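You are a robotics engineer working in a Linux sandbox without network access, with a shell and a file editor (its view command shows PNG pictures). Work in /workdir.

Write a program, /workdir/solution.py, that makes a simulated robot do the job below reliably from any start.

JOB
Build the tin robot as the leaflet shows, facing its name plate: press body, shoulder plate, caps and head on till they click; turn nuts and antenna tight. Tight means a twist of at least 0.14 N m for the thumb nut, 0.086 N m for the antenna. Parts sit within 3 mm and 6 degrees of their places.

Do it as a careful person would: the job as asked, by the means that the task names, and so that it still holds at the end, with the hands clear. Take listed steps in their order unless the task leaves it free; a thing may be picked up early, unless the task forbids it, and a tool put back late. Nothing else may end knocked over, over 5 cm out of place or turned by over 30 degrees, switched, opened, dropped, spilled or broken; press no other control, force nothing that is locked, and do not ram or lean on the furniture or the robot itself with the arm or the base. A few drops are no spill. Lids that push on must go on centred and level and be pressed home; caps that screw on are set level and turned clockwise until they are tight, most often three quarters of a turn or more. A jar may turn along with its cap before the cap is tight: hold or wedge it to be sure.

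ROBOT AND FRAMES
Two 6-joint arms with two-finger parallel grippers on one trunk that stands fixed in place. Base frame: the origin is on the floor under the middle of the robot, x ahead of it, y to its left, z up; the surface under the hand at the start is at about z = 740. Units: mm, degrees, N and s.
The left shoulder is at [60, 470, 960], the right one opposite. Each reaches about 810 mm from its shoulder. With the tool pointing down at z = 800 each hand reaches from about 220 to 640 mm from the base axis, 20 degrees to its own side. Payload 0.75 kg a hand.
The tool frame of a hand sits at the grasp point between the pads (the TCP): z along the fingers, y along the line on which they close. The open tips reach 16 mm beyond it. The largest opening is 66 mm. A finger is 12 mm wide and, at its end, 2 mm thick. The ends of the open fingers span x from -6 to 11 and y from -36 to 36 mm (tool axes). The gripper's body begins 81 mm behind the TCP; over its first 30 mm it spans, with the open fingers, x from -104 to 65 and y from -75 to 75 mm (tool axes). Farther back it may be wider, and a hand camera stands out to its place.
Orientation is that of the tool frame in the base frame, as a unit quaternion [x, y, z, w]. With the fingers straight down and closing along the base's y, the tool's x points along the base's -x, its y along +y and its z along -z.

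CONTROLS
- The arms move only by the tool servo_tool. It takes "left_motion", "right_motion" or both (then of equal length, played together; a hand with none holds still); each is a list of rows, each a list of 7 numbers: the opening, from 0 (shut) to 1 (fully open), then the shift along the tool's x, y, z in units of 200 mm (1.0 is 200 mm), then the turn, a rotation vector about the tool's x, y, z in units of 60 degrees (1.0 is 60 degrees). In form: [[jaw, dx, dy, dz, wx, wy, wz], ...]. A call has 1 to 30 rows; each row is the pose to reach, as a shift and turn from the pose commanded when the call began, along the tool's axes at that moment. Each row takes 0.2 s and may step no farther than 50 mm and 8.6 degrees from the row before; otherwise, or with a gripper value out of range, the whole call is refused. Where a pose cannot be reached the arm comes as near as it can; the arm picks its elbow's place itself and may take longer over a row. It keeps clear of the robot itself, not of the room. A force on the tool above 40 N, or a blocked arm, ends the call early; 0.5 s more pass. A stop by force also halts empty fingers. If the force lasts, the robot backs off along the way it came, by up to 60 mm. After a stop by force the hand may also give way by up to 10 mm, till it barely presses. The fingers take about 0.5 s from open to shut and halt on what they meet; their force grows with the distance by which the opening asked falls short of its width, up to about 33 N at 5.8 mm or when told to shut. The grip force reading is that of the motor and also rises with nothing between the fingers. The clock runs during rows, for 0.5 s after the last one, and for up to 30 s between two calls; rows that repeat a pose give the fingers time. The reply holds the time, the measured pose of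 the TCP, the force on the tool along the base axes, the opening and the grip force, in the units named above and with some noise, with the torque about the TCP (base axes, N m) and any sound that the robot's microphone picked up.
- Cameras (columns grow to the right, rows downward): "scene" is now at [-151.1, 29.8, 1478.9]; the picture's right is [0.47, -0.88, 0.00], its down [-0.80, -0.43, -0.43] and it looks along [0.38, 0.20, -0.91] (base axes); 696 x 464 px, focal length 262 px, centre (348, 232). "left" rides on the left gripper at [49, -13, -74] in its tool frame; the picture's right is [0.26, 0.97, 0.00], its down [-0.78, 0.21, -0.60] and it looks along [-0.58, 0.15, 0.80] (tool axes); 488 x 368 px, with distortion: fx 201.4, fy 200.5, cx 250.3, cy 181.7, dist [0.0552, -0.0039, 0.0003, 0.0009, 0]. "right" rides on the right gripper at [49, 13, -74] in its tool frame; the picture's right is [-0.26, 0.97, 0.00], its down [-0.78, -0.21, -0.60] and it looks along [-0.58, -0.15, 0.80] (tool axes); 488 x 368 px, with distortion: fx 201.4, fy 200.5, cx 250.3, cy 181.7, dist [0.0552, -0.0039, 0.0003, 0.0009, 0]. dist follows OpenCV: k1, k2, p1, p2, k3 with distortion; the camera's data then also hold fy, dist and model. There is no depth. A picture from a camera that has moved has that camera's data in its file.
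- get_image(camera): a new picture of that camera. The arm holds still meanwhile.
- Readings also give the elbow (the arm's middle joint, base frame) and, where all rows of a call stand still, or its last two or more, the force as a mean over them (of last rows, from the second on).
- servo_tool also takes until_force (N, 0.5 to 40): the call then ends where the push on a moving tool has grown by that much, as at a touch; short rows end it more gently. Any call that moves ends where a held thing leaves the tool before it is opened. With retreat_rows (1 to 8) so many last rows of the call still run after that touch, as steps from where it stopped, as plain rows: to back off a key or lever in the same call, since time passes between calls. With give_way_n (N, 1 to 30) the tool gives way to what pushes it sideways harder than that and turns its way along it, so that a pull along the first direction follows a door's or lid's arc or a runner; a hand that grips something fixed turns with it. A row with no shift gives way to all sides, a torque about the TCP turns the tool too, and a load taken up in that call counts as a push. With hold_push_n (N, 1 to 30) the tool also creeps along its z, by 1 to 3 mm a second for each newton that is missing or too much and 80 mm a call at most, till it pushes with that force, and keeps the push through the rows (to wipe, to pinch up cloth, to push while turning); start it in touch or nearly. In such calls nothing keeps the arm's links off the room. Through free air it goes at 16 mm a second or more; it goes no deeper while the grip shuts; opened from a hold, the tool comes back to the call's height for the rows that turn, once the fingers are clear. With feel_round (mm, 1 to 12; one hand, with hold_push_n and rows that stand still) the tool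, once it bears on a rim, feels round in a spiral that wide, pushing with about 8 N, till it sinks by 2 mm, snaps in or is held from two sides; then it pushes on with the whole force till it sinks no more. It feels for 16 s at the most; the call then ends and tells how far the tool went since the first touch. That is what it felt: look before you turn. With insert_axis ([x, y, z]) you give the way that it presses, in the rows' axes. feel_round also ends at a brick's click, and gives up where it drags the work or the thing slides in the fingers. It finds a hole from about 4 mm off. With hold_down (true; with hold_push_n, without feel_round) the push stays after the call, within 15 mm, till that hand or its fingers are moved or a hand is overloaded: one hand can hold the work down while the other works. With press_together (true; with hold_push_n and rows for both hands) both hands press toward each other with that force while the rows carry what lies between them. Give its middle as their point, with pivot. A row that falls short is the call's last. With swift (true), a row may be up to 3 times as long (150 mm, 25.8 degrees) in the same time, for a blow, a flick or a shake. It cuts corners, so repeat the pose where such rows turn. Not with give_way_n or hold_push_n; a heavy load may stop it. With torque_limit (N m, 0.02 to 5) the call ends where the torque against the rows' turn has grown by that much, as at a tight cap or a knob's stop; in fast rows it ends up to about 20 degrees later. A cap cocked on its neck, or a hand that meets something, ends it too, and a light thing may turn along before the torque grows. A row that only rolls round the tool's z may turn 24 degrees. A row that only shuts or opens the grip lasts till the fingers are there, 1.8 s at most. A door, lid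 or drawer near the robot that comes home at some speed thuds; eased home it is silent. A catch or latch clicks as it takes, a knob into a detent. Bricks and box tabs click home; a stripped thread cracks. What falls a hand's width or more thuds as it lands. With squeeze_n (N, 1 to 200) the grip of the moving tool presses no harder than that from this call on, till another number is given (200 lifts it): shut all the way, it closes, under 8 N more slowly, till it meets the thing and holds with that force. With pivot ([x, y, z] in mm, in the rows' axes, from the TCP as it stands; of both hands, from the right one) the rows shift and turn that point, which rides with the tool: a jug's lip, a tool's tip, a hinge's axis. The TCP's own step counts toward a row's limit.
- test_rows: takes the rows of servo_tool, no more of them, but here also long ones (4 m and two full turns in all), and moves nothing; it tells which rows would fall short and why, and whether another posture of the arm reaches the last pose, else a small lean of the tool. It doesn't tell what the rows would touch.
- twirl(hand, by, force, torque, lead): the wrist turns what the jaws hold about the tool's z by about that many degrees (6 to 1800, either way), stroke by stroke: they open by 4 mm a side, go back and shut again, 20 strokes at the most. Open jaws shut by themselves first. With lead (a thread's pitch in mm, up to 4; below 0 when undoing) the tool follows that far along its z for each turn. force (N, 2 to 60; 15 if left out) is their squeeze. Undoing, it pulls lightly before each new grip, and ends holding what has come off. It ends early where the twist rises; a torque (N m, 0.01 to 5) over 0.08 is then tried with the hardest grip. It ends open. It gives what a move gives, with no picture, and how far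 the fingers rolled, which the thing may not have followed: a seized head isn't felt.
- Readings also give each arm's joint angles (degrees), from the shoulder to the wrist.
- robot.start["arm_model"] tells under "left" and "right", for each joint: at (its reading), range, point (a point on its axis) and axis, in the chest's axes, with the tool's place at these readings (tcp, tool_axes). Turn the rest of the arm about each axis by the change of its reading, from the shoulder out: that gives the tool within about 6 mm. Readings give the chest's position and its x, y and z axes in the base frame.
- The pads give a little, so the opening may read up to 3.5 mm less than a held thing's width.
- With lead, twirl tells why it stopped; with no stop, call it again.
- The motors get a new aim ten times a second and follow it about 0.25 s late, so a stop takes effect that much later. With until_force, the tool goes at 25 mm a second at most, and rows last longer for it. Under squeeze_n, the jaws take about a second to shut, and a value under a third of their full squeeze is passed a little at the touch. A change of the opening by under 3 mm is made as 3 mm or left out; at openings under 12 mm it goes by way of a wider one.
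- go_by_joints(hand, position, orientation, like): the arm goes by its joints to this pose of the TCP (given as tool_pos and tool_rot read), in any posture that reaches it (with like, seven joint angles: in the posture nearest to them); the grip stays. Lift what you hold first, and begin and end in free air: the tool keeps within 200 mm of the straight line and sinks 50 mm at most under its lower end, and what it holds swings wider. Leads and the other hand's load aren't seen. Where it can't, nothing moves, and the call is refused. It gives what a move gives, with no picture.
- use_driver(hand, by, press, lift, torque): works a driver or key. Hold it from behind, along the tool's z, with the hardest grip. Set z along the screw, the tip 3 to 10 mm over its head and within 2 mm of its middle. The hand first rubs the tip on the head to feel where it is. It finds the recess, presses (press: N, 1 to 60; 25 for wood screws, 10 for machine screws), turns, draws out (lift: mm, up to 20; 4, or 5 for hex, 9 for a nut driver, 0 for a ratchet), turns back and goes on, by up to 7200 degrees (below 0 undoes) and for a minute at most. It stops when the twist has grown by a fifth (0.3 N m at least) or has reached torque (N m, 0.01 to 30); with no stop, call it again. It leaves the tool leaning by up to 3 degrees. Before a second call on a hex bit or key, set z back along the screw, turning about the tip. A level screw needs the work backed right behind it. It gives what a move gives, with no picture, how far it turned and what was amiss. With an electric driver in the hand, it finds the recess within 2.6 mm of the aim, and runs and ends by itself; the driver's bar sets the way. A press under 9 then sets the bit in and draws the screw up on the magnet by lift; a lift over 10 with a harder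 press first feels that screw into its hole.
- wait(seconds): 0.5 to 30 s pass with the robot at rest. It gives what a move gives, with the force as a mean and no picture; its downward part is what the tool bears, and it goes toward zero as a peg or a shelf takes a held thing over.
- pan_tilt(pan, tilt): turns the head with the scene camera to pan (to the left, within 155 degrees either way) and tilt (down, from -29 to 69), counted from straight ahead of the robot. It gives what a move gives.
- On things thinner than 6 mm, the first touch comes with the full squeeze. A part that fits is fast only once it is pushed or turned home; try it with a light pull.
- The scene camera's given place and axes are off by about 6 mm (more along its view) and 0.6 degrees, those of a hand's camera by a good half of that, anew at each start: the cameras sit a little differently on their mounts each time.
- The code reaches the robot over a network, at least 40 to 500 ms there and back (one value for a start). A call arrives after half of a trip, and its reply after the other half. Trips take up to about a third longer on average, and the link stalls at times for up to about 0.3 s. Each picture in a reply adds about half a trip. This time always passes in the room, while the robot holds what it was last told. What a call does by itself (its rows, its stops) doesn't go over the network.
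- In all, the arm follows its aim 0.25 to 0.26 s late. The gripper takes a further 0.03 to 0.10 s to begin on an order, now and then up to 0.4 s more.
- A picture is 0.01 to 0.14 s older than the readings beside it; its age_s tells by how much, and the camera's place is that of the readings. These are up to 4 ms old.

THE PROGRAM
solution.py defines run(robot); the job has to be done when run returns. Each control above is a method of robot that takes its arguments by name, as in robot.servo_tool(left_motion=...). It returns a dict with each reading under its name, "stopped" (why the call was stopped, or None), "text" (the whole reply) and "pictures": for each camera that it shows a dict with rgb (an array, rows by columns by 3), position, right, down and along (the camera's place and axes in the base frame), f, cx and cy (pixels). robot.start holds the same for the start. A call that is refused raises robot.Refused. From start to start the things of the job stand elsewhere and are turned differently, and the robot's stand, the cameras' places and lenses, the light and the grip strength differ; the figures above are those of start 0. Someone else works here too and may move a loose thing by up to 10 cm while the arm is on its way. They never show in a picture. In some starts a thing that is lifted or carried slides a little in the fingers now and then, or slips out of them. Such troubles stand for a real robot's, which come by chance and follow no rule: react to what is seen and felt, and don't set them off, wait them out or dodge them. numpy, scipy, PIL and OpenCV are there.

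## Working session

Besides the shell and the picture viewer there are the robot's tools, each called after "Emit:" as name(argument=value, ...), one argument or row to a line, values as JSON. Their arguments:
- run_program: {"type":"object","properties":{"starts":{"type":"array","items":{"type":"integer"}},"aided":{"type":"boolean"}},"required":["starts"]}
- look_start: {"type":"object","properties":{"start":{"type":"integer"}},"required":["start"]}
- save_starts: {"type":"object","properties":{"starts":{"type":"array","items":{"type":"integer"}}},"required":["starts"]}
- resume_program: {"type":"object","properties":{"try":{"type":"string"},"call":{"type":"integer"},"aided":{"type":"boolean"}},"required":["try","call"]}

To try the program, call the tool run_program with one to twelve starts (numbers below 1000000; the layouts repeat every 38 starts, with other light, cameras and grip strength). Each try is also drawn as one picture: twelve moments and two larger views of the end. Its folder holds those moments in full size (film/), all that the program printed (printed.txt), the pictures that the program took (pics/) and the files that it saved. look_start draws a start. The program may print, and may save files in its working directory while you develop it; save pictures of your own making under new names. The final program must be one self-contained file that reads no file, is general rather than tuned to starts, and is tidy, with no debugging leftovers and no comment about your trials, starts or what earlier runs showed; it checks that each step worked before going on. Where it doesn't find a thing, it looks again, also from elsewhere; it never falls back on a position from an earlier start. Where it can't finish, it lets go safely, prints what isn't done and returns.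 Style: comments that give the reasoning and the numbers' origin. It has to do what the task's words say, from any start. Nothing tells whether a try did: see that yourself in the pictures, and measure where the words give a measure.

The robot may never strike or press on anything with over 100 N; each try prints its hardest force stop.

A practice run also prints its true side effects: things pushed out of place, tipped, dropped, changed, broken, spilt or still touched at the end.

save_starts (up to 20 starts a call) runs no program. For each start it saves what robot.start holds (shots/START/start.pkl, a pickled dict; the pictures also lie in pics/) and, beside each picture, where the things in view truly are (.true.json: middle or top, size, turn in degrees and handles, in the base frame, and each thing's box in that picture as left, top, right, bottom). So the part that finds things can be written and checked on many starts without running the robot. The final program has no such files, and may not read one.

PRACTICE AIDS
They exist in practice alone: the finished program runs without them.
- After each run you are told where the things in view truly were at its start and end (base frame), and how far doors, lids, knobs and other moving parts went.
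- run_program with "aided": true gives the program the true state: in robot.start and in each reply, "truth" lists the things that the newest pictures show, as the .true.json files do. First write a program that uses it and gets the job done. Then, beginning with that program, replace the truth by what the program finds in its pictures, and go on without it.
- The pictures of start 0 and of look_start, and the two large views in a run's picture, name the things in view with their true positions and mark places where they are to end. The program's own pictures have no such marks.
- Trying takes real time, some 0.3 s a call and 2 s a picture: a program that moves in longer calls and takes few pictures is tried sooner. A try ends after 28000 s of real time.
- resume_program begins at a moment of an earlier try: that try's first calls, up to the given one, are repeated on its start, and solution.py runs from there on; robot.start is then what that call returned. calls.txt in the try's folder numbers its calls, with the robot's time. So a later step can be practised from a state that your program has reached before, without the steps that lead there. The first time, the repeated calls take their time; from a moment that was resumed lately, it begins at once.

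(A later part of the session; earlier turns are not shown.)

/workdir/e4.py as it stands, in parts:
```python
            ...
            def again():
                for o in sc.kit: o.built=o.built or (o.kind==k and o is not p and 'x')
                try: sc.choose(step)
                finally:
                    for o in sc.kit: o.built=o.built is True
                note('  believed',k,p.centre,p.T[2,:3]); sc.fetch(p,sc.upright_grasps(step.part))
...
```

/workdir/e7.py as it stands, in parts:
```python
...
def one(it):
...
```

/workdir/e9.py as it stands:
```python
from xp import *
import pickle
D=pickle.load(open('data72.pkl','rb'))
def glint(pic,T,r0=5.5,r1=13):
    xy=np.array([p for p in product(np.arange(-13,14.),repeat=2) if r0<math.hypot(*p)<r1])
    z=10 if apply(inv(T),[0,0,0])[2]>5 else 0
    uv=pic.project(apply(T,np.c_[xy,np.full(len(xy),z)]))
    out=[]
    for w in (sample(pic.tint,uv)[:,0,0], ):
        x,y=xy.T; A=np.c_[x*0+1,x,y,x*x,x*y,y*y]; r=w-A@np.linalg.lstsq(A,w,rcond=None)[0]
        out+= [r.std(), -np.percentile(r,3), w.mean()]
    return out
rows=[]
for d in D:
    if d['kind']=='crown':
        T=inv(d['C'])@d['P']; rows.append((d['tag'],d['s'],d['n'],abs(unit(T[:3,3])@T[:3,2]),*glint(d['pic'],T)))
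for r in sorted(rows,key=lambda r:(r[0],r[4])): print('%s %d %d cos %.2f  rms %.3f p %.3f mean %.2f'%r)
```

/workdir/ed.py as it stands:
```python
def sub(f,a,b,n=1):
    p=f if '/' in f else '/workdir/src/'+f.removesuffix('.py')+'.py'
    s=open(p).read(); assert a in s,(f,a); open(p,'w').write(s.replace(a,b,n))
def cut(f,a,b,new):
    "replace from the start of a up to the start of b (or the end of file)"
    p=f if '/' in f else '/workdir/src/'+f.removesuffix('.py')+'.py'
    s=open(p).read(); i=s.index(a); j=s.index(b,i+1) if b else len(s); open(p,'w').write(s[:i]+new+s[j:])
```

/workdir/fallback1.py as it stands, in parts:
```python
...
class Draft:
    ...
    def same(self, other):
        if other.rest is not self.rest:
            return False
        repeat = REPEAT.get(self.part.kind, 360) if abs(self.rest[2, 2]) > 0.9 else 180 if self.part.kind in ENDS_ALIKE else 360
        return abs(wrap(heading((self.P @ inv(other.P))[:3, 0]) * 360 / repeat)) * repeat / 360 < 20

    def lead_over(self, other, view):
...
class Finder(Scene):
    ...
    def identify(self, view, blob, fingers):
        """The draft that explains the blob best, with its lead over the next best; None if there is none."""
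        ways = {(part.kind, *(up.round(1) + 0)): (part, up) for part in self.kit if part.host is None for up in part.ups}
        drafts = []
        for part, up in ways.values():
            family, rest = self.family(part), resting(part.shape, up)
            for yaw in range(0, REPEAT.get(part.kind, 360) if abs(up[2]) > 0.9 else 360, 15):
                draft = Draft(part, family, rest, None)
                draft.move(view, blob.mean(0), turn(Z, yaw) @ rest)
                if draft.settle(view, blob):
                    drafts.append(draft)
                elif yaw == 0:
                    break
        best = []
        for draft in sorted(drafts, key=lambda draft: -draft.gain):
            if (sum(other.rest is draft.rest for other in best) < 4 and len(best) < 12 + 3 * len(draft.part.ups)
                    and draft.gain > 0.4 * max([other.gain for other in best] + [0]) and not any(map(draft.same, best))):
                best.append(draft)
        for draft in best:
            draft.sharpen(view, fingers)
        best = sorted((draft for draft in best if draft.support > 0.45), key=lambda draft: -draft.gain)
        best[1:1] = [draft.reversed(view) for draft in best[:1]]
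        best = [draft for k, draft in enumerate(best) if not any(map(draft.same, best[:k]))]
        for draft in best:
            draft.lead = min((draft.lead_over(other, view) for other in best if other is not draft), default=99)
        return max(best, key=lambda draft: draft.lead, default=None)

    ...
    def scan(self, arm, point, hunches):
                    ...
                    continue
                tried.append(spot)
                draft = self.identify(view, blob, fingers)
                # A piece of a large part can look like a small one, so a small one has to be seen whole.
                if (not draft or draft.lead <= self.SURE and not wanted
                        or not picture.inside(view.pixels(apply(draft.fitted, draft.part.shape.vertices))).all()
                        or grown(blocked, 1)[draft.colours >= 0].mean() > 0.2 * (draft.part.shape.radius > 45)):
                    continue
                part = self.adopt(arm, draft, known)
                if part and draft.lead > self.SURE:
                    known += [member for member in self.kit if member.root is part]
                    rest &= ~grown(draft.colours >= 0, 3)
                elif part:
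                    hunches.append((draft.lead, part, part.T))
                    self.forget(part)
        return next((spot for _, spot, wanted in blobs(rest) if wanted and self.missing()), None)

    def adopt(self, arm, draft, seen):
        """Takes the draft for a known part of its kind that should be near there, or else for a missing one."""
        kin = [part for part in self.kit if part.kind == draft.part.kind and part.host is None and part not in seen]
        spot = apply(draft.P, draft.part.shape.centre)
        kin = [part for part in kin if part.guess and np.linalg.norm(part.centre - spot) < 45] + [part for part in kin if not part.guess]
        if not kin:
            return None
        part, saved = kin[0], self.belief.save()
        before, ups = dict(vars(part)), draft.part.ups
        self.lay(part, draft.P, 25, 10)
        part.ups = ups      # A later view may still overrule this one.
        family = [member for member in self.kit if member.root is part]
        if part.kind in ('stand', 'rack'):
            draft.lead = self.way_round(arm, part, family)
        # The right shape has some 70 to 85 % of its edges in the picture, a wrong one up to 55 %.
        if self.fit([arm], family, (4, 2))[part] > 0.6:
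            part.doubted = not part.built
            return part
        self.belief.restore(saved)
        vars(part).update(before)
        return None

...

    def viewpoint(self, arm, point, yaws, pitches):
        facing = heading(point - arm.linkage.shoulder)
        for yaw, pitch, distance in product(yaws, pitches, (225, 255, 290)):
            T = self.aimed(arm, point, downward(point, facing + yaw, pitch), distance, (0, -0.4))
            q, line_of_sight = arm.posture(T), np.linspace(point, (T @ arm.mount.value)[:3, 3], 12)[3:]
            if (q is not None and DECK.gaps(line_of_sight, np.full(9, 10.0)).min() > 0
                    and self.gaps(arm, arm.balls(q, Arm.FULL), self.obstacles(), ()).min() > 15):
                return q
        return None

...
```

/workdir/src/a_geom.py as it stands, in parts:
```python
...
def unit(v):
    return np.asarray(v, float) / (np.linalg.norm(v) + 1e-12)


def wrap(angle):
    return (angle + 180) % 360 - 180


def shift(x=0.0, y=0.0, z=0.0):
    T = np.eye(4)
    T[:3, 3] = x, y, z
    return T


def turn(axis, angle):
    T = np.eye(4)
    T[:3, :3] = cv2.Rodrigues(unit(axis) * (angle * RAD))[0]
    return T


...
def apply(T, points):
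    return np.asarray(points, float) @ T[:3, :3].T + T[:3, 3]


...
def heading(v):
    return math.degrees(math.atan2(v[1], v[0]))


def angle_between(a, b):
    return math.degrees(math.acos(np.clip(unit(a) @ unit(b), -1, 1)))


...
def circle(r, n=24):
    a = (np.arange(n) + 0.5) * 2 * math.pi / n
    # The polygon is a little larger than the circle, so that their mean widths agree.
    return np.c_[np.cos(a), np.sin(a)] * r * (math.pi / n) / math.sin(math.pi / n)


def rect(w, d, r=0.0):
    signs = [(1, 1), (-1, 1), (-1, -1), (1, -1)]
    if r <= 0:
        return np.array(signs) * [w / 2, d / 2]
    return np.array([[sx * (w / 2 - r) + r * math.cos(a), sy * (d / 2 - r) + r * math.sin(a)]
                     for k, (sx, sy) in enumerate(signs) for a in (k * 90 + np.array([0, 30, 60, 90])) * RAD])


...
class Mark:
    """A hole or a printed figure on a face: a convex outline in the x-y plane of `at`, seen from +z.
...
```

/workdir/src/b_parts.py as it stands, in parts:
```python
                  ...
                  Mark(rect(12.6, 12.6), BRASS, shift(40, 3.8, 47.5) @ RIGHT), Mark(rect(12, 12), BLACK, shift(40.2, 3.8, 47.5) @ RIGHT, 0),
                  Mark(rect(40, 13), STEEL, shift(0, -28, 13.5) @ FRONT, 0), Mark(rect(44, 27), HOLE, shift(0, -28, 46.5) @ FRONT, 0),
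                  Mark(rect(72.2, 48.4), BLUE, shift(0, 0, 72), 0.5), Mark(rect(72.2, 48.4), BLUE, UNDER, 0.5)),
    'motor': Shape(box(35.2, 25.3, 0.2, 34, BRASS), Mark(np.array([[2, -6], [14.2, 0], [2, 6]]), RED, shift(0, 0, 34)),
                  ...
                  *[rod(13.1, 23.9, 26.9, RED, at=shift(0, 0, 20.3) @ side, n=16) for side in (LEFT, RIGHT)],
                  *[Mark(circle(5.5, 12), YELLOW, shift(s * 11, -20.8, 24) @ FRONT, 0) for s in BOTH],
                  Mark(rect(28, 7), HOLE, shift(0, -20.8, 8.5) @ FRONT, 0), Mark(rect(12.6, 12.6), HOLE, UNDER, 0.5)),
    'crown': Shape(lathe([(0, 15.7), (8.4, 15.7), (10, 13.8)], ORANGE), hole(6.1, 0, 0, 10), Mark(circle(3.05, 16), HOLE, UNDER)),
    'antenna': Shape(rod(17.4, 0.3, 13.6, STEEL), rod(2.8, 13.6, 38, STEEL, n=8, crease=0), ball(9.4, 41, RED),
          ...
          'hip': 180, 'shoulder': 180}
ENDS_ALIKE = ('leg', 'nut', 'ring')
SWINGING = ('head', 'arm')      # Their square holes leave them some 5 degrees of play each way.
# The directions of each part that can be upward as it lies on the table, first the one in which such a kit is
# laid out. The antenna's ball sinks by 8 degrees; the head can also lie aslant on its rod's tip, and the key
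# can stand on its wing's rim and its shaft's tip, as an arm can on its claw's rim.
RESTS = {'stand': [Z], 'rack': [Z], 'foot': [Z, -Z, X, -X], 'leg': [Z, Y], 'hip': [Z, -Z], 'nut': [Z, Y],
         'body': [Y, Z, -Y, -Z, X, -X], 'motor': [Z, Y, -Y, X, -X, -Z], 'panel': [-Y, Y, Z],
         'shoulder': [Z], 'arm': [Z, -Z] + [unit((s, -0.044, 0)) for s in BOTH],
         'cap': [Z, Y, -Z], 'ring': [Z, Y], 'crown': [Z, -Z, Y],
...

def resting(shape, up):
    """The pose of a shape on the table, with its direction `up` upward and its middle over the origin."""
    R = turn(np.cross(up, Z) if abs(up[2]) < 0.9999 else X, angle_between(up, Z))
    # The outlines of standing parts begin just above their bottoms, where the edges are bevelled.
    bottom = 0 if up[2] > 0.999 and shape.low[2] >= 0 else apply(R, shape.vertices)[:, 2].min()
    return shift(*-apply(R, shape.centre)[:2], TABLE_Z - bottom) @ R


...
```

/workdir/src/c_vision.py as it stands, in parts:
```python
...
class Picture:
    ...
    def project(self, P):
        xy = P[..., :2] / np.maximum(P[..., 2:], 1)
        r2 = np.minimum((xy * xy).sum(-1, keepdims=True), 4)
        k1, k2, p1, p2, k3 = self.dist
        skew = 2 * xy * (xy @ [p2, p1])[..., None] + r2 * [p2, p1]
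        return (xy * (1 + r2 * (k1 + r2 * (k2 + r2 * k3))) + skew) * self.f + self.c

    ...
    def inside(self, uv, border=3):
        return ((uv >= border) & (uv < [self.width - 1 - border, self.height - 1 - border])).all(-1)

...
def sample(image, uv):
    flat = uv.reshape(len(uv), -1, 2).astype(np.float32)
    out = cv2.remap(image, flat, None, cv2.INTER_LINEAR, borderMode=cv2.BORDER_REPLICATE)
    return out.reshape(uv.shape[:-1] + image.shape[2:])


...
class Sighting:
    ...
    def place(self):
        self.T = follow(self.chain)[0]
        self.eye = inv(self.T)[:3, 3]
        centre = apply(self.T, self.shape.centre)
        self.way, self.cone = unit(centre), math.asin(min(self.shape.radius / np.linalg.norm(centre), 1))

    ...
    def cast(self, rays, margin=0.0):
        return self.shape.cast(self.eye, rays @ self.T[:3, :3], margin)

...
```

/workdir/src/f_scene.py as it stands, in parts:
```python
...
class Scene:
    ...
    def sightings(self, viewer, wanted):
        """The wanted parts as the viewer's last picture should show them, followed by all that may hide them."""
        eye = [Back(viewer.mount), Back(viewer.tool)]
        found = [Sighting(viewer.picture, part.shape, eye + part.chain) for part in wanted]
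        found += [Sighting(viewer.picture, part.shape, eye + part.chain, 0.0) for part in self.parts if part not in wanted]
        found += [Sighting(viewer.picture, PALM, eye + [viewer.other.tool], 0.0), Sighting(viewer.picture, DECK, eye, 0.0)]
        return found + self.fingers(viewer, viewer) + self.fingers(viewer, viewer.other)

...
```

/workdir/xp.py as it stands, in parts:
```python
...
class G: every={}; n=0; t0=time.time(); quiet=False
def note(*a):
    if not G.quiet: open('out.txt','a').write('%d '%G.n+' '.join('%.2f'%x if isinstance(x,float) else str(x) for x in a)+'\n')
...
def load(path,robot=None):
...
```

```bash
cd /workdir && sed -i 's/sample(pic.tint,uv)\[:,0,0\]/sample(pic.tint,uv)[:,0]/' e9.py && python e9.py | paste - - 
```

```text
flipped 6013 145 cos 0.71  rms 0.005 p 0.010 mean 0.61	flipped 6013 143 cos 0.72  rms 0.005 p 0.012 mean 0.71
flipped 6035 229 cos 0.69  rms 0.005 p 0.010 mean 0.59	flipped 6004 145 cos 0.83  rms 0.005 p 0.013 mean 0.84
flipped 6013 141 cos 0.97  rms 0.005 p 0.014 mean 0.85	flipped 6013 147 cos 0.72  rms 0.006 p 0.014 mean 0.78
flipped 6021 177 cos 0.91  rms 0.006 p 0.011 mean 0.77	flipped 6004 148 cos 0.82  rms 0.006 p 0.014 mean 0.82
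flipped 6004 137 cos 0.97  rms 0.006 p 0.014 mean 0.87	flipped 6046 137 cos 0.96  rms 0.006 p 0.013 mean 0.86
flipped 6021 165 cos 0.97  rms 0.006 p 0.013 mean 0.85	flipped 6013 152 cos 0.71  rms 0.006 p 0.012 mean 0.69
flipped 6021 174 cos 0.91  rms 0.006 p 0.014 mean 0.83	flipped 6046 145 cos 0.91  rms 0.007 p 0.014 mean 0.80
flipped 6035 218 cos 0.97  rms 0.007 p 0.014 mean 0.85	flipped 6021 167 cos 0.72  rms 0.007 p 0.015 mean 0.79
flipped 6004 141 cos 0.72  rms 0.007 p 0.016 mean 0.80	flipped 6004 139 cos 0.73  rms 0.007 p 0.017 mean 0.86
flipped 6021 170 cos 0.72  rms 0.007 p 0.015 mean 0.71	flipped 6046 143 cos 0.72  rms 0.007 p 0.017 mean 0.83
flipped 6013 149 cos 0.72  rms 0.007 p 0.017 mean 0.79	flipped 6030 143 cos 0.73  rms 0.007 p 0.016 mean 0.75
flipped 6030 145 cos 0.91  rms 0.008 p 0.014 mean 0.80	flipped 6004 143 cos 0.73  rms 0.008 p 0.020 mean 0.81
flipped 6021 172 cos 0.72  rms 0.008 p 0.015 mean 0.77	flipped 6046 139 cos 0.72  rms 0.008 p 0.019 mean 0.84
flipped 6035 222 cos 0.71  rms 0.008 p 0.016 mean 0.64	flipped 6035 224 cos 0.73  rms 0.008 p 0.018 mean 0.82
flipped 6030 139 cos 0.72  rms 0.009 p 0.019 mean 0.78	flipped 6046 141 cos 0.72  rms 0.009 p 0.021 mean 0.78
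flipped 6035 226 cos 0.72  rms 0.009 p 0.019 mean 0.75	flipped 6035 220 cos 0.73  rms 0.009 p 0.019 mean 0.76
flipped 6030 148 cos 0.91  rms 0.010 p 0.018 mean 0.77	flipped 6030 151 cos 0.53  rms 0.010 p 0.022 mean 0.74
flipped 6046 148 cos 0.91  rms 0.010 p 0.019 mean 0.44	flipped 6046 153 cos 0.44  rms 0.010 p 0.025 mean 0.76
flipped 6030 156 cos 0.45  rms 0.011 p 0.026 mean 0.69	flipped 6035 235 cos 0.44  rms 0.011 p 0.021 mean 0.51
flipped 6046 151 cos 0.51  rms 0.011 p 0.025 mean 0.78	flipped 6030 153 cos 0.45  rms 0.012 p 0.024 mean 0.70
flipped 6046 156 cos 0.44  rms 0.012 p 0.029 mean 0.75	flipped 6030 137 cos 0.97  rms 0.012 p 0.023 mean 0.86
flipped 6035 232 cos 0.52  rms 0.014 p 0.030 mean 0.85	flipped 6013 154 cos 0.44  rms 0.017 p 0.036 mean 0.49
flipped 6030 141 cos 0.73  rms 0.025 p 0.043 mean 0.42	flipped 6004 150 cos 0.45  rms 0.043 p 0.082 mean 0.65
flipped 6021 179 cos 0.45  rms 0.044 p 0.084 mean 0.57	up 6035 81 cos 0.75  rms 0.020 p 0.045 mean 0.69
up 6004 75 cos 0.74  rms 0.020 p 0.044 mean 0.81	up 6021 115 cos 0.74  rms 0.021 p 0.048 mean 0.75
up 6013 86 cos 0.54  rms 0.021 p 0.044 mean 0.69	up 6013 73 cos 0.74  rms 0.022 p 0.044 mean 0.71
up 6030 95 cos 0.48  rms 0.022 p 0.045 mean 0.66	up 6046 87 cos 0.74  rms 0.023 p 0.047 mean 0.82
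up 6030 81 cos 0.75  rms 0.023 p 0.050 mean 0.77	up 6046 82 cos 0.74  rms 0.025 p 0.050 mean 0.82
up 6046 97 cos 0.47  rms 0.025 p 0.056 mean 0.73	up 6030 85 cos 0.75  rms 0.027 p 0.054 mean 0.75
up 6030 93 cos 0.55  rms 0.027 p 0.057 mean 0.73	up 6035 93 cos 0.55  rms 0.029 p 0.064 mean 0.79
up 6046 95 cos 0.55  rms 0.029 p 0.066 mean 0.75	up 6021 126 cos 0.49  rms 0.034 p 0.062 mean 0.64
up 6021 119 cos 0.74  rms 0.038 p 0.082 mean 0.74	up 6004 79 cos 0.74  rms 0.043 p 0.100 mean 0.77
up 6035 85 cos 0.74  rms 0.043 p 0.099 mean 0.81	up 6013 89 cos 0.46  rms 0.045 p 0.096 mean 0.56
up 6004 86 cos 0.48  rms 0.048 p 0.100 mean 0.65	up 6030 87 cos 0.92  rms 0.049 p 0.137 mean 0.79
up 6030 79 cos 0.97  rms 0.050 p 0.114 mean 0.77	up 6004 84 cos 0.84  rms 0.052 p 0.130 mean 0.75
up 6035 87 cos 0.74  rms 0.053 p 0.116 mean 0.75	up 6013 78 cos 0.74  rms 0.053 p 0.136 mean 0.74
up 6021 113 cos 0.97  rms 0.056 p 0.127 mean 0.78	up 6046 84 cos 0.74  rms 0.058 p 0.125 mean 0.71
up 6013 80 cos 0.92  rms 0.060 p 0.159 mean 0.79	up 6004 81 cos 0.84  rms 0.061 p 0.162 mean 0.80
up 6004 73 cos 0.97  rms 0.061 p 0.142 mean 0.79	up 6046 80 cos 0.97  rms 0.061 p 0.153 mean 0.79
up 6046 89 cos 0.92  rms 0.062 p 0.178 mean 0.79	up 6013 71 cos 0.97  rms 0.066 p 0.168 mean 0.79
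up 6035 79 cos 0.97  rms 0.067 p 0.171 mean 0.77	up 6021 121 cos 0.84  rms 0.069 p 0.173 mean 0.75
up 6035 90 cos 0.73  rms 0.070 p 0.156 mean 0.64	up 6046 100 cos 0.47  rms 0.072 p 0.169 mean 0.63
up 6035 96 cos 0.47  rms 0.074 p 0.135 mean 0.48	up 6030 98 cos 0.49  rms 0.074 p 0.139 mean 0.53
up 6030 83 cos 0.74  rms 0.078 p 0.173 mean 0.65	up 6021 124 cos 0.92  rms 0.079 p 0.166 mean 0.71
up 6030 90 cos 0.92  rms 0.086 p 0.191 mean 0.70	up 6013 83 cos 0.92  rms 0.094 p 0.212 mean 0.66
up 6046 92 cos 0.92  rms 0.094 p 0.224 mean 0.71	up 6021 117 cos 0.74  rms 0.096 p 0.199 mean 0.62
up 6035 83 cos 0.74  rms 0.107 p 0.224 mean 0.56	up 6013 76 cos 0.74  rms 0.108 p 0.233 mean 0.59
up 6004 77 cos 0.74  rms 0.110 p 0.235 mean 0.64	
```

```bash
cd /workdir && cat > e10.py <<'EOF'
from xp import *
import pickle
D=pickle.load(open('data72.pkl','rb'))
TT={'body':[(shift(0,-28,14)@FRONT,40,12),(shift(40,3.8,47.5)@turn(Z,90)@FRONT,13,13)],'head':[(shift(0,-22,24)@FRONT,34,12)]}
HT={'body':(X,Y,Z),'head':(Z,)}
rows=[]
for d in D:
    k=d['kind']
    if k not in TT: continue
    mid=shift(*SHAPES[k].centre)
    for j,S in enumerate([np.eye(4)]+[mid@turn(a,180)@inv(mid) for a in HT[k]]):
        for m,(at,w,h) in enumerate(TT[k]):
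            F=inv(d['C'])@d['P']@S@at; cos=-unit(F[:3,3])@F[:3,2]
            if cos<.15: continue
            x,y=np.meshgrid(np.arange(-w/2-5,w/2+5.1),np.arange(-h/2-5,h/2+5.1)); inner=(np.abs(x)<=w/2)&(np.abs(y)<=h/2)
            t=sample(d['pic'].tint,d['pic'].project(apply(F,np.dstack([x,y,0*x])))); v=t[...,0]-t[...,1]
            rows.append((k,m,j==0,cos,v[inner].mean()-np.median(v[~inner]),np.median(v[~inner]),d['s'],d['n']))
import collections
for k,m in (('body',0),('body',1),('head',0)):
    for lo,hi in ((.15,.25),(.25,.35),(.35,.5),(.5,1)):
        for pres in (True,False):
            r=sorted([r for r in rows if r[:3]==(k,m,pres) and lo<=r[3]<hi],key=lambda r:r[4]*(1 if pres else -1))
            print(k,m,lo,pres,len(r),[(round(float(x[4]),2),round(float(x[5]),2),x[6],x[7]) for x in r[:4]])
EOF
python e10.py
```

```text
body 0 0.15 True 5 [(0.12, -0.41, 6030, 287), (0.13, -0.31, 6035, 360), (0.19, -0.34, 6030, 281), (0.2, -0.4, 6021, 310)]
body 0 0.15 False 22 [(0.05, -0.38, 6013, 341), (0.02, -0.62, 6021, 307), (0.01, -0.59, 6021, 313), (0.01, -0.58, 6021, 372)]
body 0 0.25 True 6 [(0.17, -0.47, 6004, 272), (0.21, -0.62, 6030, 348), (0.22, -0.44, 6004, 266), (0.25, -0.57, 6004, 332)]
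body 0 0.25 False 19 [(0.03, -0.32, 6035, 311), (0.02, -0.69, 6035, 363), (0.02, -0.7, 6035, 431), (0.0, -0.48, 6004, 228)]
body 0 0.35 True 4 [(0.33, -0.63, 6021, 303), (0.33, -0.62, 6046, 272), (0.38, -0.63, 6013, 275), (0.39, -0.68, 6004, 326)]
body 0 0.35 False 27 [(0.02, -0.76, 6004, 322), (0.01, -0.79, 6030, 284), (0.01, -0.74, 6004, 262), (0.01, -0.78, 6030, 345)]
body 0 0.5 True 23 [(0.23, -0.32, 6035, 353), (0.31, -0.68, 6046, 342), (0.38, -0.71, 6046, 355), (0.4, -0.73, 6013, 346)]
body 0 0.5 False 105 [(0.03, -0.75, 6030, 289), (0.02, -0.81, 6046, 352), (0.02, -0.57, 6035, 304), (0.02, -0.8, 6013, 218)]
body 1 0.15 True 8 [(0.15, -0.02, 6013, 227), (0.2, -0.26, 6035, 422), (0.22, -0.43, 6021, 366), (0.23, -0.28, 6046, 349)]
body 1 0.15 False 31 [(0.03, -0.33, 6021, 377), (0.02, -0.39, 6035, 356), (0.01, -0.37, 6035, 353), (0.01, -0.46, 6013, 331)]
body 1 0.25 True 11 [(0.45, -0.47, 6021, 303), (0.48, -0.45, 6030, 353), (0.51, -0.39, 6013, 338), (0.53, -0.45, 6013, 278)]
body 1 0.25 False 24 [(0.02, -0.59, 6046, 355), (0.01, -0.67, 6030, 342), (0.01, -0.61, 6004, 337), (0.01, -0.63, 6004, 277)]
body 1 0.35 True 5 [(0.65, -0.55, 6013, 275), (0.71, -0.58, 6030, 228), (0.77, -0.71, 6004, 266), (0.77, -0.71, 6035, 306)]
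body 1 0.35 False 16 [(0.01, -0.69, 6035, 304), (0.01, -0.75, 6035, 306), (0.0, -0.73, 6046, 346), (0.0, -0.8, 6046, 237)]
body 1 0.5 True 11 [(0.92, -0.88, 6021, 313), (0.92, -0.85, 6030, 340), (0.94, -0.75, 6004, 332), (0.95, -0.78, 6046, 234)]
body 1 0.5 False 45 [(0.02, -0.91, 6021, 372), (0.01, -0.77, 6035, 311), (0.01, -0.88, 6030, 287), (0.01, -0.8, 6046, 234)]
head 0 0.15 True 3 [(0.33, -0.16, 6013, 209), (0.38, -0.12, 6030, 210), (0.42, -0.14, 6046, 224)]
head 0 0.15 False 0 []
head 0 0.25 True 2 [(0.39, -0.17, 6021, 235), (0.5, -0.28, 6004, 206)]
head 0 0.25 False 12 [(0.01, -0.55, 6021, 194), (-0.01, -0.5, 6013, 212), (-0.01, -0.56, 6021, 181), (-0.01, -0.54, 6030, 207)]
head 0 0.35 True 3 [(0.52, -0.28, 6021, 229), (0.61, -0.38, 6046, 218), (0.79, -0.54, 6030, 204)]
head 0 0.35 False 9 [(0.03, -0.7, 6013, 167), (0.03, -0.68, 6021, 225), (0.02, -0.69, 6004, 201), (0.01, -0.7, 6030, 165)]
head 0 0.5 True 12 [(0.68, -0.45, 6035, 291), (0.71, -0.47, 6035, 284), (0.8, -0.55, 6013, 202), (0.82, -0.61, 6035, 299)]
head 0 0.5 False 29 [(0.16, -0.47, 6021, 190), (0.14, -0.65, 6013, 165), (0.07, -0.48, 6035, 246), (0.01, -0.7, 6021, 240)]
```

```bash
cd /workdir && cat > /tmp/p1.py <<'EOF'
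from ed import *
sub('b_parts',"""                  Mark(rect(40, 13), STEEL, shift(0, -28, 13.5) @ FRONT, 0), Mark(rect(44, 27), HOLE, shift(0, -28, 46.5) @ FRONT, 0),
""","")
sub('b_parts',"""                  *[Mark(circle(5.5, 12), YELLOW, shift(s * 11, -20.8, 24) @ FRONT, 0) for s in BOTH],
                  Mark(rect(28, 7), HOLE, shift(0, -20.8, 8.5) @ FRONT, 0), Mark(rect(12.6, 12.6), HOLE, UNDER, 0.5)),
""","""                  Mark(rect(12.6, 12.6), HOLE, UNDER, 0.5)),
""")
sub('b_parts',"""ENDS_ALIKE = ('leg', 'nut', 'ring')
""","""ENDS_ALIKE = ('leg', 'nut', 'ring')
# These keep their outlines through half turns about the given axes, so only their faces tell the ways apart.
HALF_TURNS = {'body': (X, Y, Z), 'head': (Z,), 'crown': (Y,)}
# The body's grille and keyhole, and the head's eyes: place, width, height, and a contrast in log R/B to the tin
# round about that is half way between that of plain tin with a glint and that of the patch seen at 75 degrees.
PATCHES = {'body': [(shift(0, -28, 14) @ FRONT, 40, 12, 0.11), (shift(40, 3.8, 47.5) @ RIGHT, 13, 13, 0.23)],
           'head': [(shift(0, -22, 24) @ FRONT, 34, 12, 0.28)]}
""")
sub('b_parts',"""def resting(shape, up):""","""def half_turns(kind):
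    middle = shift(*SHAPES[kind].centre)
    return [np.eye(4)] + [middle @ turn(axis, 180) @ inv(middle) for axis in HALF_TURNS.get(kind, ())]


def repeat(kind, up):
    \"\"\"After how many degrees about the vertical the outline of a part that lies this way up is the same again.\"\"\"
    if abs(up[2]) > 0.9 and kind in REPEAT:
        return REPEAT[kind]
    return 180 if kind in ENDS_ALIKE or any(abs(axis @ up) > 0.9 for axis in HALF_TURNS.get(kind, ())) else 360


def resting(shape, up):""")
sub('g_find',"""        repeat = REPEAT.get(self.part.kind, 360) if abs(self.rest[2, 2]) > 0.9 else 180 if self.part.kind in ENDS_ALIKE else 360
        return abs(wrap(heading((self.P @ inv(other.P))[:3, 0]) * 360 / repeat)) * repeat / 360 < 20
""","""        times = 360 / repeat(self.part.kind, self.rest[2, :3])
        return abs(wrap(heading((self.P @ inv(other.P))[:3, 0]) * times)) / times < 20
""")
sub('g_find',"""        ways = {(part.kind, *(up.round(1) + 0)): (part, up) for part in self.kit if part.host is None for up in part.ups}
""","""        ways = {(part.kind, *max(tuple((S[:3, :3] @ up).round(1)) for S in half_turns(part.kind))): (part, up)
                for part in self.kit if part.host is None for up in part.ups}
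""")
sub('g_find',"""range(0, REPEAT.get(part.kind, 360) if abs(up[2]) > 0.9 else 360, 15)""","""range(0, repeat(part.kind, up), 15)""")
sub('g_find',"""part = self.adopt(arm, draft, known)""","""part = self.adopt(arm, view, draft, known)""")
sub('g_find',"""    def adopt(self, arm, draft, seen):""","""    def adopt(self, arm, view, draft, seen):""")
sub('g_find',"""            part.doubted = not part.built
            return part
""","""            part.doubted = not part.built
            if part.kind in HALF_TURNS and (ties := self.read_faces(arm, part)) > 1:
                draft.lead = min(draft.lead, self.SURE - ties)
            return part
""")
sub('g_find',"""    def adopt(self, arm, view, draft, seen):""","""    def adopt(self, arm, draft, seen):""")
sub('g_find',"""part = self.adopt(arm, view, draft, known)""","""part = self.adopt(arm, draft, known)""")
sub('g_find',"""    def viewpoint(self, arm, point, yaws, pitches):""","""    def read_faces(self, arm, part):
        \"\"\"Gives the part the half turn that its faces speak for. Returns how many ways are equally likely.\"\"\"
        ways = [S for S in half_turns(part.kind) if np.max(np.dot(part.ups, (part.T @ S)[2, :3])) > 0.9]
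        own, *others = sightings = self.sightings(arm, [part])
        for s in sightings:
            s.place()

        def tints(F, x, y):
            \"\"\"The tints at these points of the plane F; None if it is seen edgewise or something is in the way.\"\"\"
            P = apply(F, np.c_[x, y, 0 * x])
            uv, distance = arm.picture.project(P), np.linalg.norm(P, axis=1)
            hidden = np.min([s.cast(P / distance[:, None], 1.0)[0] for s in others], axis=0) < distance - 3
            if angle_between(F[:3, 2], -F[:3, 3]) < 75 and hidden.mean() < 0.05 and arm.picture.inside(uv).all():
                return sample(arm.picture.tint, uv)
            return None

        def patch(F, width, height, contrast):
            x, y = np.array(list(product(*[np.arange(-size / 2 - 5, size / 2 + 6) for size in (width, height)]))).T
            within, seen = (np.abs(x) <= width / 2) & (np.abs(y) <= height / 2), tints(F, x, y)
            if seen is None:
                return 0
            warmth = seen[:, 0] - seen[:, 1]
            return np.sign(warmth[within].mean() - np.median(warmth[~within]) - contrast)

        def domed(F):
            # The crown's top is a little domed and mirrors the lamps as streaks, which leave 0.05 or more over
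            # a smooth fit of its tint when it is seen from above. Its flat bottom leaves 0.012 at the most.
            x, y = np.array([p for p in product(range(-13, 14), repeat=2) if 5.5 < math.hypot(*p) < 13]).T
            seen, A = tints(F, x, y), np.c_[x ** 0, x, y, x * x, x * y, y * y]
            if seen is None or angle_between(F[:3, 2], -F[:3, 3]) > 50 or abs(part.T[2, 2]) < 0.9:
                return 0
            left = np.std(seen[:, 0] - A @ np.linalg.lstsq(A, seen[:, 0], rcond=None)[0])
            return 1 if left > 0.035 else -1 if left < 0.015 else 0

        votes = [domed(own.T @ S @ shift(0, 0, 10)) if part.kind == 'crown' else
                 sum(patch(own.T @ S @ at, *rest) for at, *rest in PATCHES[part.kind]) for S in ways]
        note('  faces', part.kind, *votes)
        part.links = part.links + [ways[np.argmax(votes)]]
        return votes.count(max(votes))

    def viewpoint(self, arm, point, yaws, pitches):""")
EOF
python /tmp/p1.py && grep -n "links" src/*.py && time OMP_NUM_THREADS=1 python e7.py head,body,crown
```

```text
src/e_arm.py:45:    FULL, GIRTH = 66.0, 45.0            # The largest opening, and the radius of the arm's links.
src/e_arm.py:127:        links = np.r_[np.linspace(points[3], points[2], 7), np.linspace(points[2], points[1], 5)[1:3]]
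src/e_arm.py:129:                     np.c_[links, np.full(len(links), self.GIRTH)]]
src/f_scene.py:21:        self.guess, self.links = None, []       # It has no guess while it is missing.
src/f_scene.py:32:        return ([] if host is None else [host.tool] if isinstance(host, Arm) else host.chain) + self.links
src/f_scene.py:76:        part.host, part.links = host, [part.guess, inv(middle) @ T]
src/f_scene.py:88:        part.guess, part.links, part.host = None, [], None
src/g_find.py:285:        start, ways, scores = self.belief.save(), [part.links, part.links + [turn(Z, 180)]], []
src/g_find.py:286:        for part.links in ways:
src/g_find.py:291:        part.links = ways[np.argmax(scores)]
src/g_find.py:332:        part.links = part.links + [ways[np.argmax(votes)]]
('body', 'flipped', 'FOUND ok') 25
('body', 'flipped', 'hunch ok') 17
('body', 'flipped', 'hunch wrong') 5
('body', 'flipped', 'none') 4
('body', 'lying', 'FOUND ok') 12
('body', 'lying', 'hunch ok') 8
('body', 'lying', 'hunch wrong') 9
('body', 'up', 'FOUND ok') 20
('body', 'up', 'hunch ok') 2
('body', 'up', 'hunch wrong') 19
('body', 'up', 'none') 10
('crown', 'flipped', 'FOUND ok') 34
('crown', 'flipped', 'hunch ok') 10
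('crown', 'flipped', 'none') 3
('crown', 'up', 'FOUND ok') 28
('crown', 'up', 'hunch wrong') 20
('head', 'lying', 'FOUND ok') 31
('head', 'lying', 'hunch wrong') 1
('head', 'up', 'FOUND ok') 33
('head', 'up', 'hunch ok') 3
('head', 'up', 'hunch wrong') 13
('head', 'up', 'none') 2
real	3m9.736s
user	6m6.143s
sys	0m4.359s
```

```bash
cd /workdir && OMP_NUM_THREADS=1 python e7.py body,crown,head v > o1.txt; python - <<'EOF'
import re,collections
S=collections.OrderedDict()
for l in open('/workdir/o1.txt'):
    m=re.match(r"\((\d+), (\d+), '(\w+)', '(\w+)'\) (\w+)",l)
    if m: S.setdefault((m[3],m[4],m[1]),[]).append({'FOUND':'F','hunch':'h','none':'-'}[m[5]])
for k in sorted(S): print(k,''.join(S[k]))
EOF
cat dr.py; cat src/j_job.py
```

```text
('body', 'flipped', '6004') hFFFFhFFF
('body', 'flipped', '6013') hhF-FF-hF
('body', 'flipped', '6021') hhFhhFhh-
('body', 'flipped', '6030') hFFhFhFFF
('body', 'flipped', '6035') hFhFhh-
('body', 'flipped', '6046') hhFhFFhF
('body', 'lying', '6004') hhFFh
('body', 'lying', '6013') hhhFh
('body', 'lying', '6021') hFhhh
('body', 'lying', '6030') hhhFF
('body', 'lying', '6035') hFFFh
('body', 'lying', '6046') hFFF
('body', 'up', '6004') hFF-Fh-FF
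('body', 'up', '6013') hFh-FF-Fh
('body', 'up', '6021') hhFh-hFh-
('body', 'up', '6030') hFFhFhhFF
('body', 'up', '6035') h-h-hh-
('body', 'up', '6046') hhF-FFhF
('crown', 'flipped', '6004') FFFFFFh
('crown', 'flipped', '6013') FFFFFFh
('crown', 'flipped', '6021') FFFFFF-
('crown', 'flipped', '6030') FFhFFFhhh
('crown', 'flipped', '6035') FFFFFFh-
('crown', 'flipped', '6046') FFFFF-hhh
('crown', 'up', '6004') FhFFFFh
('crown', 'up', '6013') FhFFFFhh
('crown', 'up', '6021') FhFFFFh
('crown', 'up', '6030') FhFhFFhhh
('crown', 'up', '6035') FhFFFFhh
('crown', 'up', '6046') FhFhFFhhh
('head', 'lying', '6004') FFFF
('head', 'lying', '6013') FFFFFFF
('head', 'lying', '6021') FFFhFF
('head', 'lying', '6030') FFFF
('head', 'lying', '6035') FFFFFF
('head', 'lying', '6046') FFFFF
('head', 'up', '6004') hFFhFF-F
('head', 'up', '6013') hFFhhFF
('head', 'up', '6021') hFFhFFFFF
('head', 'up', '6030') hFFhFFh-F
('head', 'up', '6035') hFFhFFhFF
('head', 'up', '6046') hFFhFFhFF
from rp import *
class Dry(Job):
    def take_stock(s,needed): pass
    def survey_stand(s): pass
    def park(s,arm): arm.tool.q=s.rest_posture(arm)
    def travel(s,arm,goal,jaw=None):
        if goal is None: raise Trouble('out of reach')
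        if s.route(arm,goal) is None: s.log.append('NOROUTE')
        arm.tool.q=goal
    def sight(s,*a): pass
    def close_on(s,arm,part,g):
        s.park(arm.other); s.travel(arm,arm.posture(s.tool_for(part.T,g)@shift(0,0,-s.BACK),None,.5))
        arm.tool.q=arm.posture(s.tool_for(part.T,g)); arm.glide=lambda *p,**k: setattr(arm.tool,'q',arm.line([arm.T,*p],20,arm.q)[-1]); arm.grip=lambda *a,**k:None
        return True
    def pick(s,arm,part,g):
        s.close_on(arm,part,g); s.cur=part; arm.grasp=g; arm.glide(raised(arm.T,30)); return True
    def set_down(s,arm,P,blind=False):
        s.log.append(s.cur.kind[:3]+arm.side[0]+('s%d'%arm.grasp.slew if arm.grasp.slew else '')); s.lay(s.cur,settled(s.cur.shape,P))
    def drag_stand(s,site): s.log.append('DRAG'); Job.drag_stand(s,site); s.lay(s.built('stand'),s.built('stand').T)
def scene(s,truth):
    if os.path.exists('lay/%d.pkl'%s):
        sc=load('../lay/%d.pkl'%s); L=layout(s); d=dict(L)
        for k,m in (('stand','stand'),('rack','key')):
            p=sc.first(k)
            if abs(wrap(heading(sc.first(m).T[:3,0])-heading(d[m][:3,0])))>90: sc.lay(p,p.T@turn(Z,180))
        if truth:
            w=world(s)
            for p in sc.kit:
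                if p.host is None and not any(q.kind==p.kind and np.linalg.norm(q.centre-p.centre)<25 for q in w.parts):
                    for q in w.missing():
                        if q.kind==p.kind: w.lay(q,p.T); break
            w.table=sc.table; w.fixtures=sc.fixtures; sc=w
    else: sc=world(s)
    sc.__class__=Dry; sc.log=[]
    for a in sc.arms: sc.park(a); a.opening=66
    return sc
def rehearse(sc):
    t0=time.time(); fails=[]
    try: sc.prepare_site()
    except Trouble as e: fails.append('SETUP '+str(e))
    sc.log.append('|')
    for step in sc.steps:
        kin=[p for p in sc.parts if p.kind==step.kind and not p.built]
        if kin:
            step.part=sc.choose(step)
            try: sc.fetch(step.part,sc.final_grasps(step))
            except Trouble as e: fails.append('%s at %s'%(e,step.part.centre[:2].round())); 
        else: step.part=next(p for p in sc.kit if p.kind==step.kind and not p.built); sc.log.append('?'+step.kind)
        sc.seat(step,[.1]*6); step.done=True; sc.park(sc.left)
    return ' '.join(sc.log),fails,round(time.time()-t0)
if __name__=='__main__':
    for s in map(int,sys.argv[2:]):
        try: print(s,*rehearse(scene(s,int(sys.argv[1]))),flush=True)
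        except Exception as e: import traceback; print(s,traceback.format_exc()[-400:],flush=True)


# ---------------------------------------------------------------------------
# The job: the leaflet's steps in turn, each tried again from a fresh look when it fails.
# ---------------------------------------------------------------------------

class Job(Builder):
    TRIES = 9

    def open_step(self):
        return next((step for step in self.steps if not step.done), None)

    def choose(self, step):
        """The nearest loose part for the step, after a look at the table."""
        kin = [part for part in self.kit if part.kind == step.kind and not part.built]
        self.take_stock([])
        if not any(part in self.parts for part in kin):
            self.take_stock([part.root for part in kin])
        if not any(part in self.parts for part in kin):
            # What fell may be propped up against something, in a way that no draft explains.
            for point in sorted(self.puzzles, key=lambda point: np.linalg.norm(point - kin[0].root.whence))[:2]:
                self.shove(point, min(kin[0].shape.radius, 40))
            raise Trouble('the %s was not found' % step.kind)
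        return min((part for part in kin if part in self.parts), key=lambda part: np.linalg.norm(part.centre - self.left.linkage.shoulder))

    def set_up(self):
        self.take_stock(self.kit)
        if not self.built('stand').guess:
            raise Trouble('the stand was not found')
        self.prepare_site()
        note_stage(self, 'set up')

    def carry_out(self, step):
        """Takes up the step where the last attempt left it."""
        arm, viewers = self.left, []
        if step.begun:
            self.check_stand()
        step.begun = True
        if arm.held and arm.held is not step.part:
            self.put_away(arm)
        if not (step.part and step.part.built):
            if not arm.held:
                step.part = self.choose(step)
                self.fetch(step.part, self.final_grasps(step))
                arm.clicked = False
                note_stage(self, 'held ' + step.kind)
                if arm.thudded:
                    raise Trouble('something was heard to fall')
            viewers = self.put_on(step)
            if step.finish == 'press':
                self.press(step, self.tool_at(step, 0, self.lead))
            if step.finish == 'screw':
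                self.seat(step, [0.3, 0.3, 1, 0.3, 0.3, 1], step.stop)
            else:
                self.leave(step)
        elif step.finish == 'screw':
            if not (self.hover(step) and self.locate(step, [arm])):
                self.look_for(step)
                if not self.hover(step):
                    raise Trouble('the left hand can not get at the %s again' % step.kind)
            self.take_hold(step)
        if step.finish == 'press' and not arm.clicked:
            viewers = []
            self.push_home(step)
        if step.finish == 'screw':
            self.screw(step)
        elif not self.verify(step, viewers):
            self.look_for(step)
        self.park(self.right)
        step.done = True
        note_stage(self, 'done ' + step.kind)

    def look_for(self, step):
        """The part is not seen in its place. If it isn't on the table either, the light has hidden it."""
        part = step.part
        part.built = False
        self.lose(part)
        self.take_stock([part])
        if part.guess:
            step.done = False
            raise Trouble('the %s has fallen off' % part.kind)
        print('The %s is not clearly seen in its place, but it is nowhere else.' % part.kind)
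        self.seat(step, [0.7, 0.7, 1.5, 0.7, 0.7, 2.5])

    def straighten(self):
        """Tightening the antenna swings the head round in its neck; the arms have as much play, and the key works out."""
        for step in reversed(self.steps):
            if step.kind in (*SWINGING, 'key'):
                self.belief.loosen(step.part.guess, [0.7, 0.7, 0.7, 1, 1, 3])
                if not self.verify(step, []) and not step.finish:
                    self.look_for(step)

    def audit(self):
        """Looks the robot over from round about, for what sits loosely on it may have been knocked off."""
        self.check_stand()
        loose, best = [step for step in self.steps if step.done and not step.finish], {}
        parts = [part for part in self.kit if part.built]
        for arm, yaws in product(self.arms, ((-60, -40, -80), (0, 15, -15), (60, 40, 80))):
            q = self.viewpoint(arm, np.mean([part.centre for part in parts], axis=0), yaws, (30, 45, 15))
            if loose and q is not None and not arm.held:
                self.park(arm.other)
                self.travel(arm, q, Arm.FULL)
                for step in loose:
                    self.belief.loosen(step.part.guess, [0.4, 0.4, 0.1, 0.1, 0.1, 0.5])
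                found = self.look([arm], parts, reaches=(8, 4, 2), search=24)
                best.update({step: max(found[step.part], best.get(step, 0)) for step in loose
                             if self.robot_seen and self.seen[step.part] >= 20})
        note('audit', {step.kind: round(share, 2) for step, share in best.items()})
        for step in loose:
            if not (self.verify(step, []) if step.kind == 'key' else best.get(step, 1) > FOUND):
                self.look_for(step)
        self.left.thudded = self.right.thudded = False

    def advance(self):
        """Does the first step that is still open. Returns False if there is none, and a last look finds all in order."""
        step = self.open_step()
        if step is None or self.left.thudded:
            self.audit()
        if step is None:
            self.straighten()
        else:
            self.carry_out(step)
        return step is not None

    def back_off(self, arm):
        """Draws an empty hand out from between things, along its fingers if it can."""
        if arm.jaw < arm.opening + 2:
            arm.grip(arm.opening + 12)
        if self.gaps(arm, arm.balls(), self.obstacles()).min() < 15:
            for T in (arm.T @ shift(0, 0, -35), raised(arm.T, 35)):
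                if arm.posture(T, arm.q, 0.5) is not None:
                    arm.glide(T, step=10)
                    break

    def recover(self, thorough):
        """Brings both hands into free air, empty. What came from the rack can't stand, so it is kept at first."""
        step = self.open_step()
        for arm in self.arms:
            part, feeding = arm.held, False
            if part and step and part is step.part and self.built('stand').guess:
                distance, error = self.whereabouts(step)
                feeding = distance < step.gates[0] + self.HOVER + 3 and np.linalg.norm(error[:3]) < 15
            if part and self.empty(arm):
                # What left the fingers over its pins has most likely slid down them; that is checked later.
                if feeding:
                    self.seat(step, [0.7, 0.7, 1.5, 0.7, 0.7, 2.5], step.stop * (step.finish == 'screw'))
                else:
                    self.lose(part)
            elif part and arm.stops > 1:
                # A load that keeps the arm from moving has caught on something.
                self.lose(part)
            if not arm.held:
                self.back_off(arm)
            elif feeding:
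                self.draw_out(step)
        for arm in self.arms:
            if arm.held and (thorough or arm.held.kind not in RACKED):
                self.put_away(arm)

    def check_stand(self):
        """A mishap may have shifted the stand, so an empty hand's camera measures it anew."""
        stand = self.built('stand')
        if not stand.guess:
            self.take_stock([stand])
        if not stand.guess:
            raise Trouble('the stand was not found')
        for arm in self.arms:
            q = None if arm.held else self.viewpoint(arm, stand.centre, (0, 25, -25, 50, -50), (25, 12, 40))
            if q is not None:
                self.park(arm.other)
                self.travel(arm, q, Arm.FULL)
                self.belief.loosen(stand.guess, [3, 3, 0, 0, 0, 3])
                self.sight(arm, stand, 24)
                return

    def attempt(self, action):
        for tries in range(self.TRIES):
            try:
                if tries:
                    self.recover(tries % 3 == 0)
                return action()
            except (Trouble, ArithmeticError, LookupError, StopIteration, ValueError) as trouble:
                print('Trouble: %s.' % trouble)
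                note_error(trouble)
                note_stage(self, 'TROUBLE %s' % trouble)
        raise Trouble('it failed %d times over' % self.TRIES)

    def finish(self):
        self.recover(True)
        for arm in self.arms:
            self.park(arm)

    def run(self):
        try:
            self.attempt(self.set_up)
            if all(self.attempt(self.advance) for _ in range(2 * len(self.steps))):
                raise Trouble('parts keep falling off')
            print('The robot is built.')
        except Trouble as trouble:
            left = [step.kind for step in self.steps if not step.done] or ['the last check']
            print('Giving up, as %s. Not done: %s.' % (trouble, ', '.join(left)))
        try:
            self.attempt(self.finish)
        except Trouble:
            print('The hands could not be taken clear.')


def run(robot):
    Job(robot).run()
```

```bash
cd /workdir && grep "6035, .*'body', 'up'\|'body', 'lying'" o1.txt | cut -c1-150; cat > e11.py <<'EOF'
from e7 import *
import sys
G.quiet=False
open('out.txt','w')
for n in sys.argv[2:]:
    one((int(sys.argv[1]),int(n),'body','up'))
EOF
python e11.py 6035 351 353 356 358 360 363 365; cut -c1-220 out.txt; rm -f ov_*.jpg
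```

```text
(6004, 217, 'body', 'lying') hunch wrong 10 ['body y- -2 l902 | body y- 87 l-902 | body x- -3 l-1128']
(6004, 219, 'body', 'lying') hunch wrong 10 ['body y- -2 l213 | body y- 88 l-213 | body x- -4 l-2038']
(6004, 222, 'body', 'lying') FOUND ok ['body y- -2 l395 | body y- 87 l-395']
(6004, 225, 'body', 'lying') FOUND ok ['body y- -2 l825 | body y- 20 l-825 | body x- 110 l-1263']
(6004, 228, 'body', 'lying') hunch wrong 9 ['body y- 1 l518 | body y- 74 l-518 | body z- 2 l-698']
(6013, 216, 'body', 'lying') hunch ok 10 ['body y- 24 l858 | body y- 114 l-858 | body x- 24 l-1014']
(6013, 218, 'body', 'lying') hunch ok 10 ['body y- 24 l683 | body x- 24 l-683 | body y- 113 l-773']
(6013, 221, 'body', 'lying') hunch ok 10 ['body y- 24 l469 | body z- 24 l-469 | body y- 113 l-546']
(6013, 223, 'body', 'lying') FOUND ok ['body y- 23 l637 | body z- 108 l-637']
(6013, 227, 'body', 'lying') hunch wrong 9 ['body y- 27 l387 | body y- 116 l-387']
(6021, 243, 'body', 'lying') hunch wrong 10 ['body y- 83 l818 | body x- 83 l-818 | body x- 173 l-2451']
(6021, 245, 'body', 'lying') FOUND ok ['body y- 83 l657 | body x- 171 l-657']
(6021, 248, 'body', 'lying') hunch wrong 10 ['body y- 83 l859 | body x- 83 l-859 | body y- -6 l-962']
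(6021, 250, 'body', 'lying') hunch wrong 10 ['body y- 79 l324 | body y- 173 l-324']
(6021, 253, 'body', 'lying') hunch wrong 10 ['body y- 84 l430 | body y- -11 l-430']
(6030, 218, 'body', 'lying') hunch ok 10 ['body y- 65 l559 | body x- 65 l-559 | body y- 154 l-957']
(6030, 220, 'body', 'lying') hunch ok 10 ['body y- 64 l542 | body y- 153 l-542 | body z- 66 l-1183']
(6030, 223, 'body', 'lying') hunch ok 10 ['body y- 64 l443 | body x- 64 l-443 | body y- 155 l-1037']
(6030, 225, 'body', 'lying') FOUND ok ['body y- 64 l182 | body y- 156 l-182']
(6030, 228, 'body', 'lying') FOUND ok ['body y- 64 l175 | body y- 154 l-175']
(6035, 302, 'body', 'lying') hunch wrong 10 ['body y- 24 l653 | body x- 24 l-653 | body y- 115 l-958']
(6035, 304, 'body', 'lying') FOUND ok ['body y- 24 l259 | body y- 115 l-259']
(6035, 306, 'body', 'lying') FOUND ok ['body y- 24 l723 | body x- 114 l-723 | body y- 112 l-1105']
(6035, 308, 'body', 'lying') FOUND ok ['body y- 17 l99']
(6035, 311, 'body', 'lying') hunch ok 10 ['body y- 24 l10 | body y- 114 l-10']
(6035, 351, 'body', 'up') hunch wrong 8 ['body z- 120 l189 | body x- 120 l-189 | body y- 120 l-656']
(6035, 353, 'body', 'up') none []
(6035, 356, 'body', 'up') hunch wrong 10 ['body z- 119 l665 | body y- 118 l-665 | body y- 29 l-672']
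(6035, 358, 'body', 'up') none ['body x- 120 l122 | body z- 120 l-122 | body x- 30 l-2311']
(6035, 360, 'body', 'up') hunch wrong 8 ['body z- 120 l233 | body x- 119 l-233 | body y- 119 l-585']
(6035, 363, 'body', 'up') hunch wrong 9 ['body z- 120 l17 | body x- 120 l-17 | body y- 119 l-592']
(6035, 365, 'body', 'up') none ['']
(6046, 232, 'body', 'lying') hunch ok 10 ['body y- 105 l782 | body x- 105 l-782 | body y- 15 l-1008']
(6046, 234, 'body', 'lying') FOUND ok ['body y- 105 l285 | body y- 13 l-285']
(6046, 237, 'body', 'lying') FOUND ok ['body y- 105 l376 | body y- 14 l-376']
(6046, 240, 'body', 'lying') FOUND ok ['body y- 99 l206 | body y- 42 l-206 | body y- 7 l-293']
('body', 'lying', 'FOUND ok') 12
('body', 'lying', 'hunch ok') 8
('body', 'lying', 'hunch wrong') 9
351     snap shoulder [0 0] 0.71
351     fit l stand 0.64/136 shoulder 0.61/145 crown 0.72/56 nut 0.84/24 jump 1.5
351     fit l body 0.82/151 jump 0.1
351   faces body 0 0 0 0
353     snap hip [0 0] 0.68
353     fit l shoulder 0.60/72 hip 0.80/114 head 0.82/33 crown 0.84/31 jump 0.8
353     fit l body 0.47/88 jump 0.2
356     snap shoulder [0 0] 0.60
356     fit l shoulder 0.61/148 jump 0.7
356     fit l body 0.61/172 jump 0.5
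356   faces body 0 -1.0 0 -1.0
356     fit l body 0.61/172 jump 0.4
356   faces body 0 -1.0 0 -1.0
358     snap crown [0 0] 0.62
358     fit l stand 0.67/124 crown 0.79/68 jump 1.1
358     fit l body 0.44/144 jump 0.3
358     fit l body 0.47/143 jump 0.3
360     snap stand [0 0] 0.63
360     fit l stand 0.81/66 crown 0.73/30 jump 0.5
360     fit l body 0.77/143 jump 0.4
360   faces body 0 0 0 0
363     snap crown [0 0] 0.46
363     fit l crown 0.76/60 jump 0.3
363     fit l body 0.78/143 jump 0.4
363   faces body 0 0 0 -1.0
363     fit l body 0.78/143 jump 0.3
363   faces body 0 0 0 -1.0
365     snap shoulder [0 0] 0.52
365     fit l shoulder 0.70/185 arm 0.53/22 jump 1.2
```

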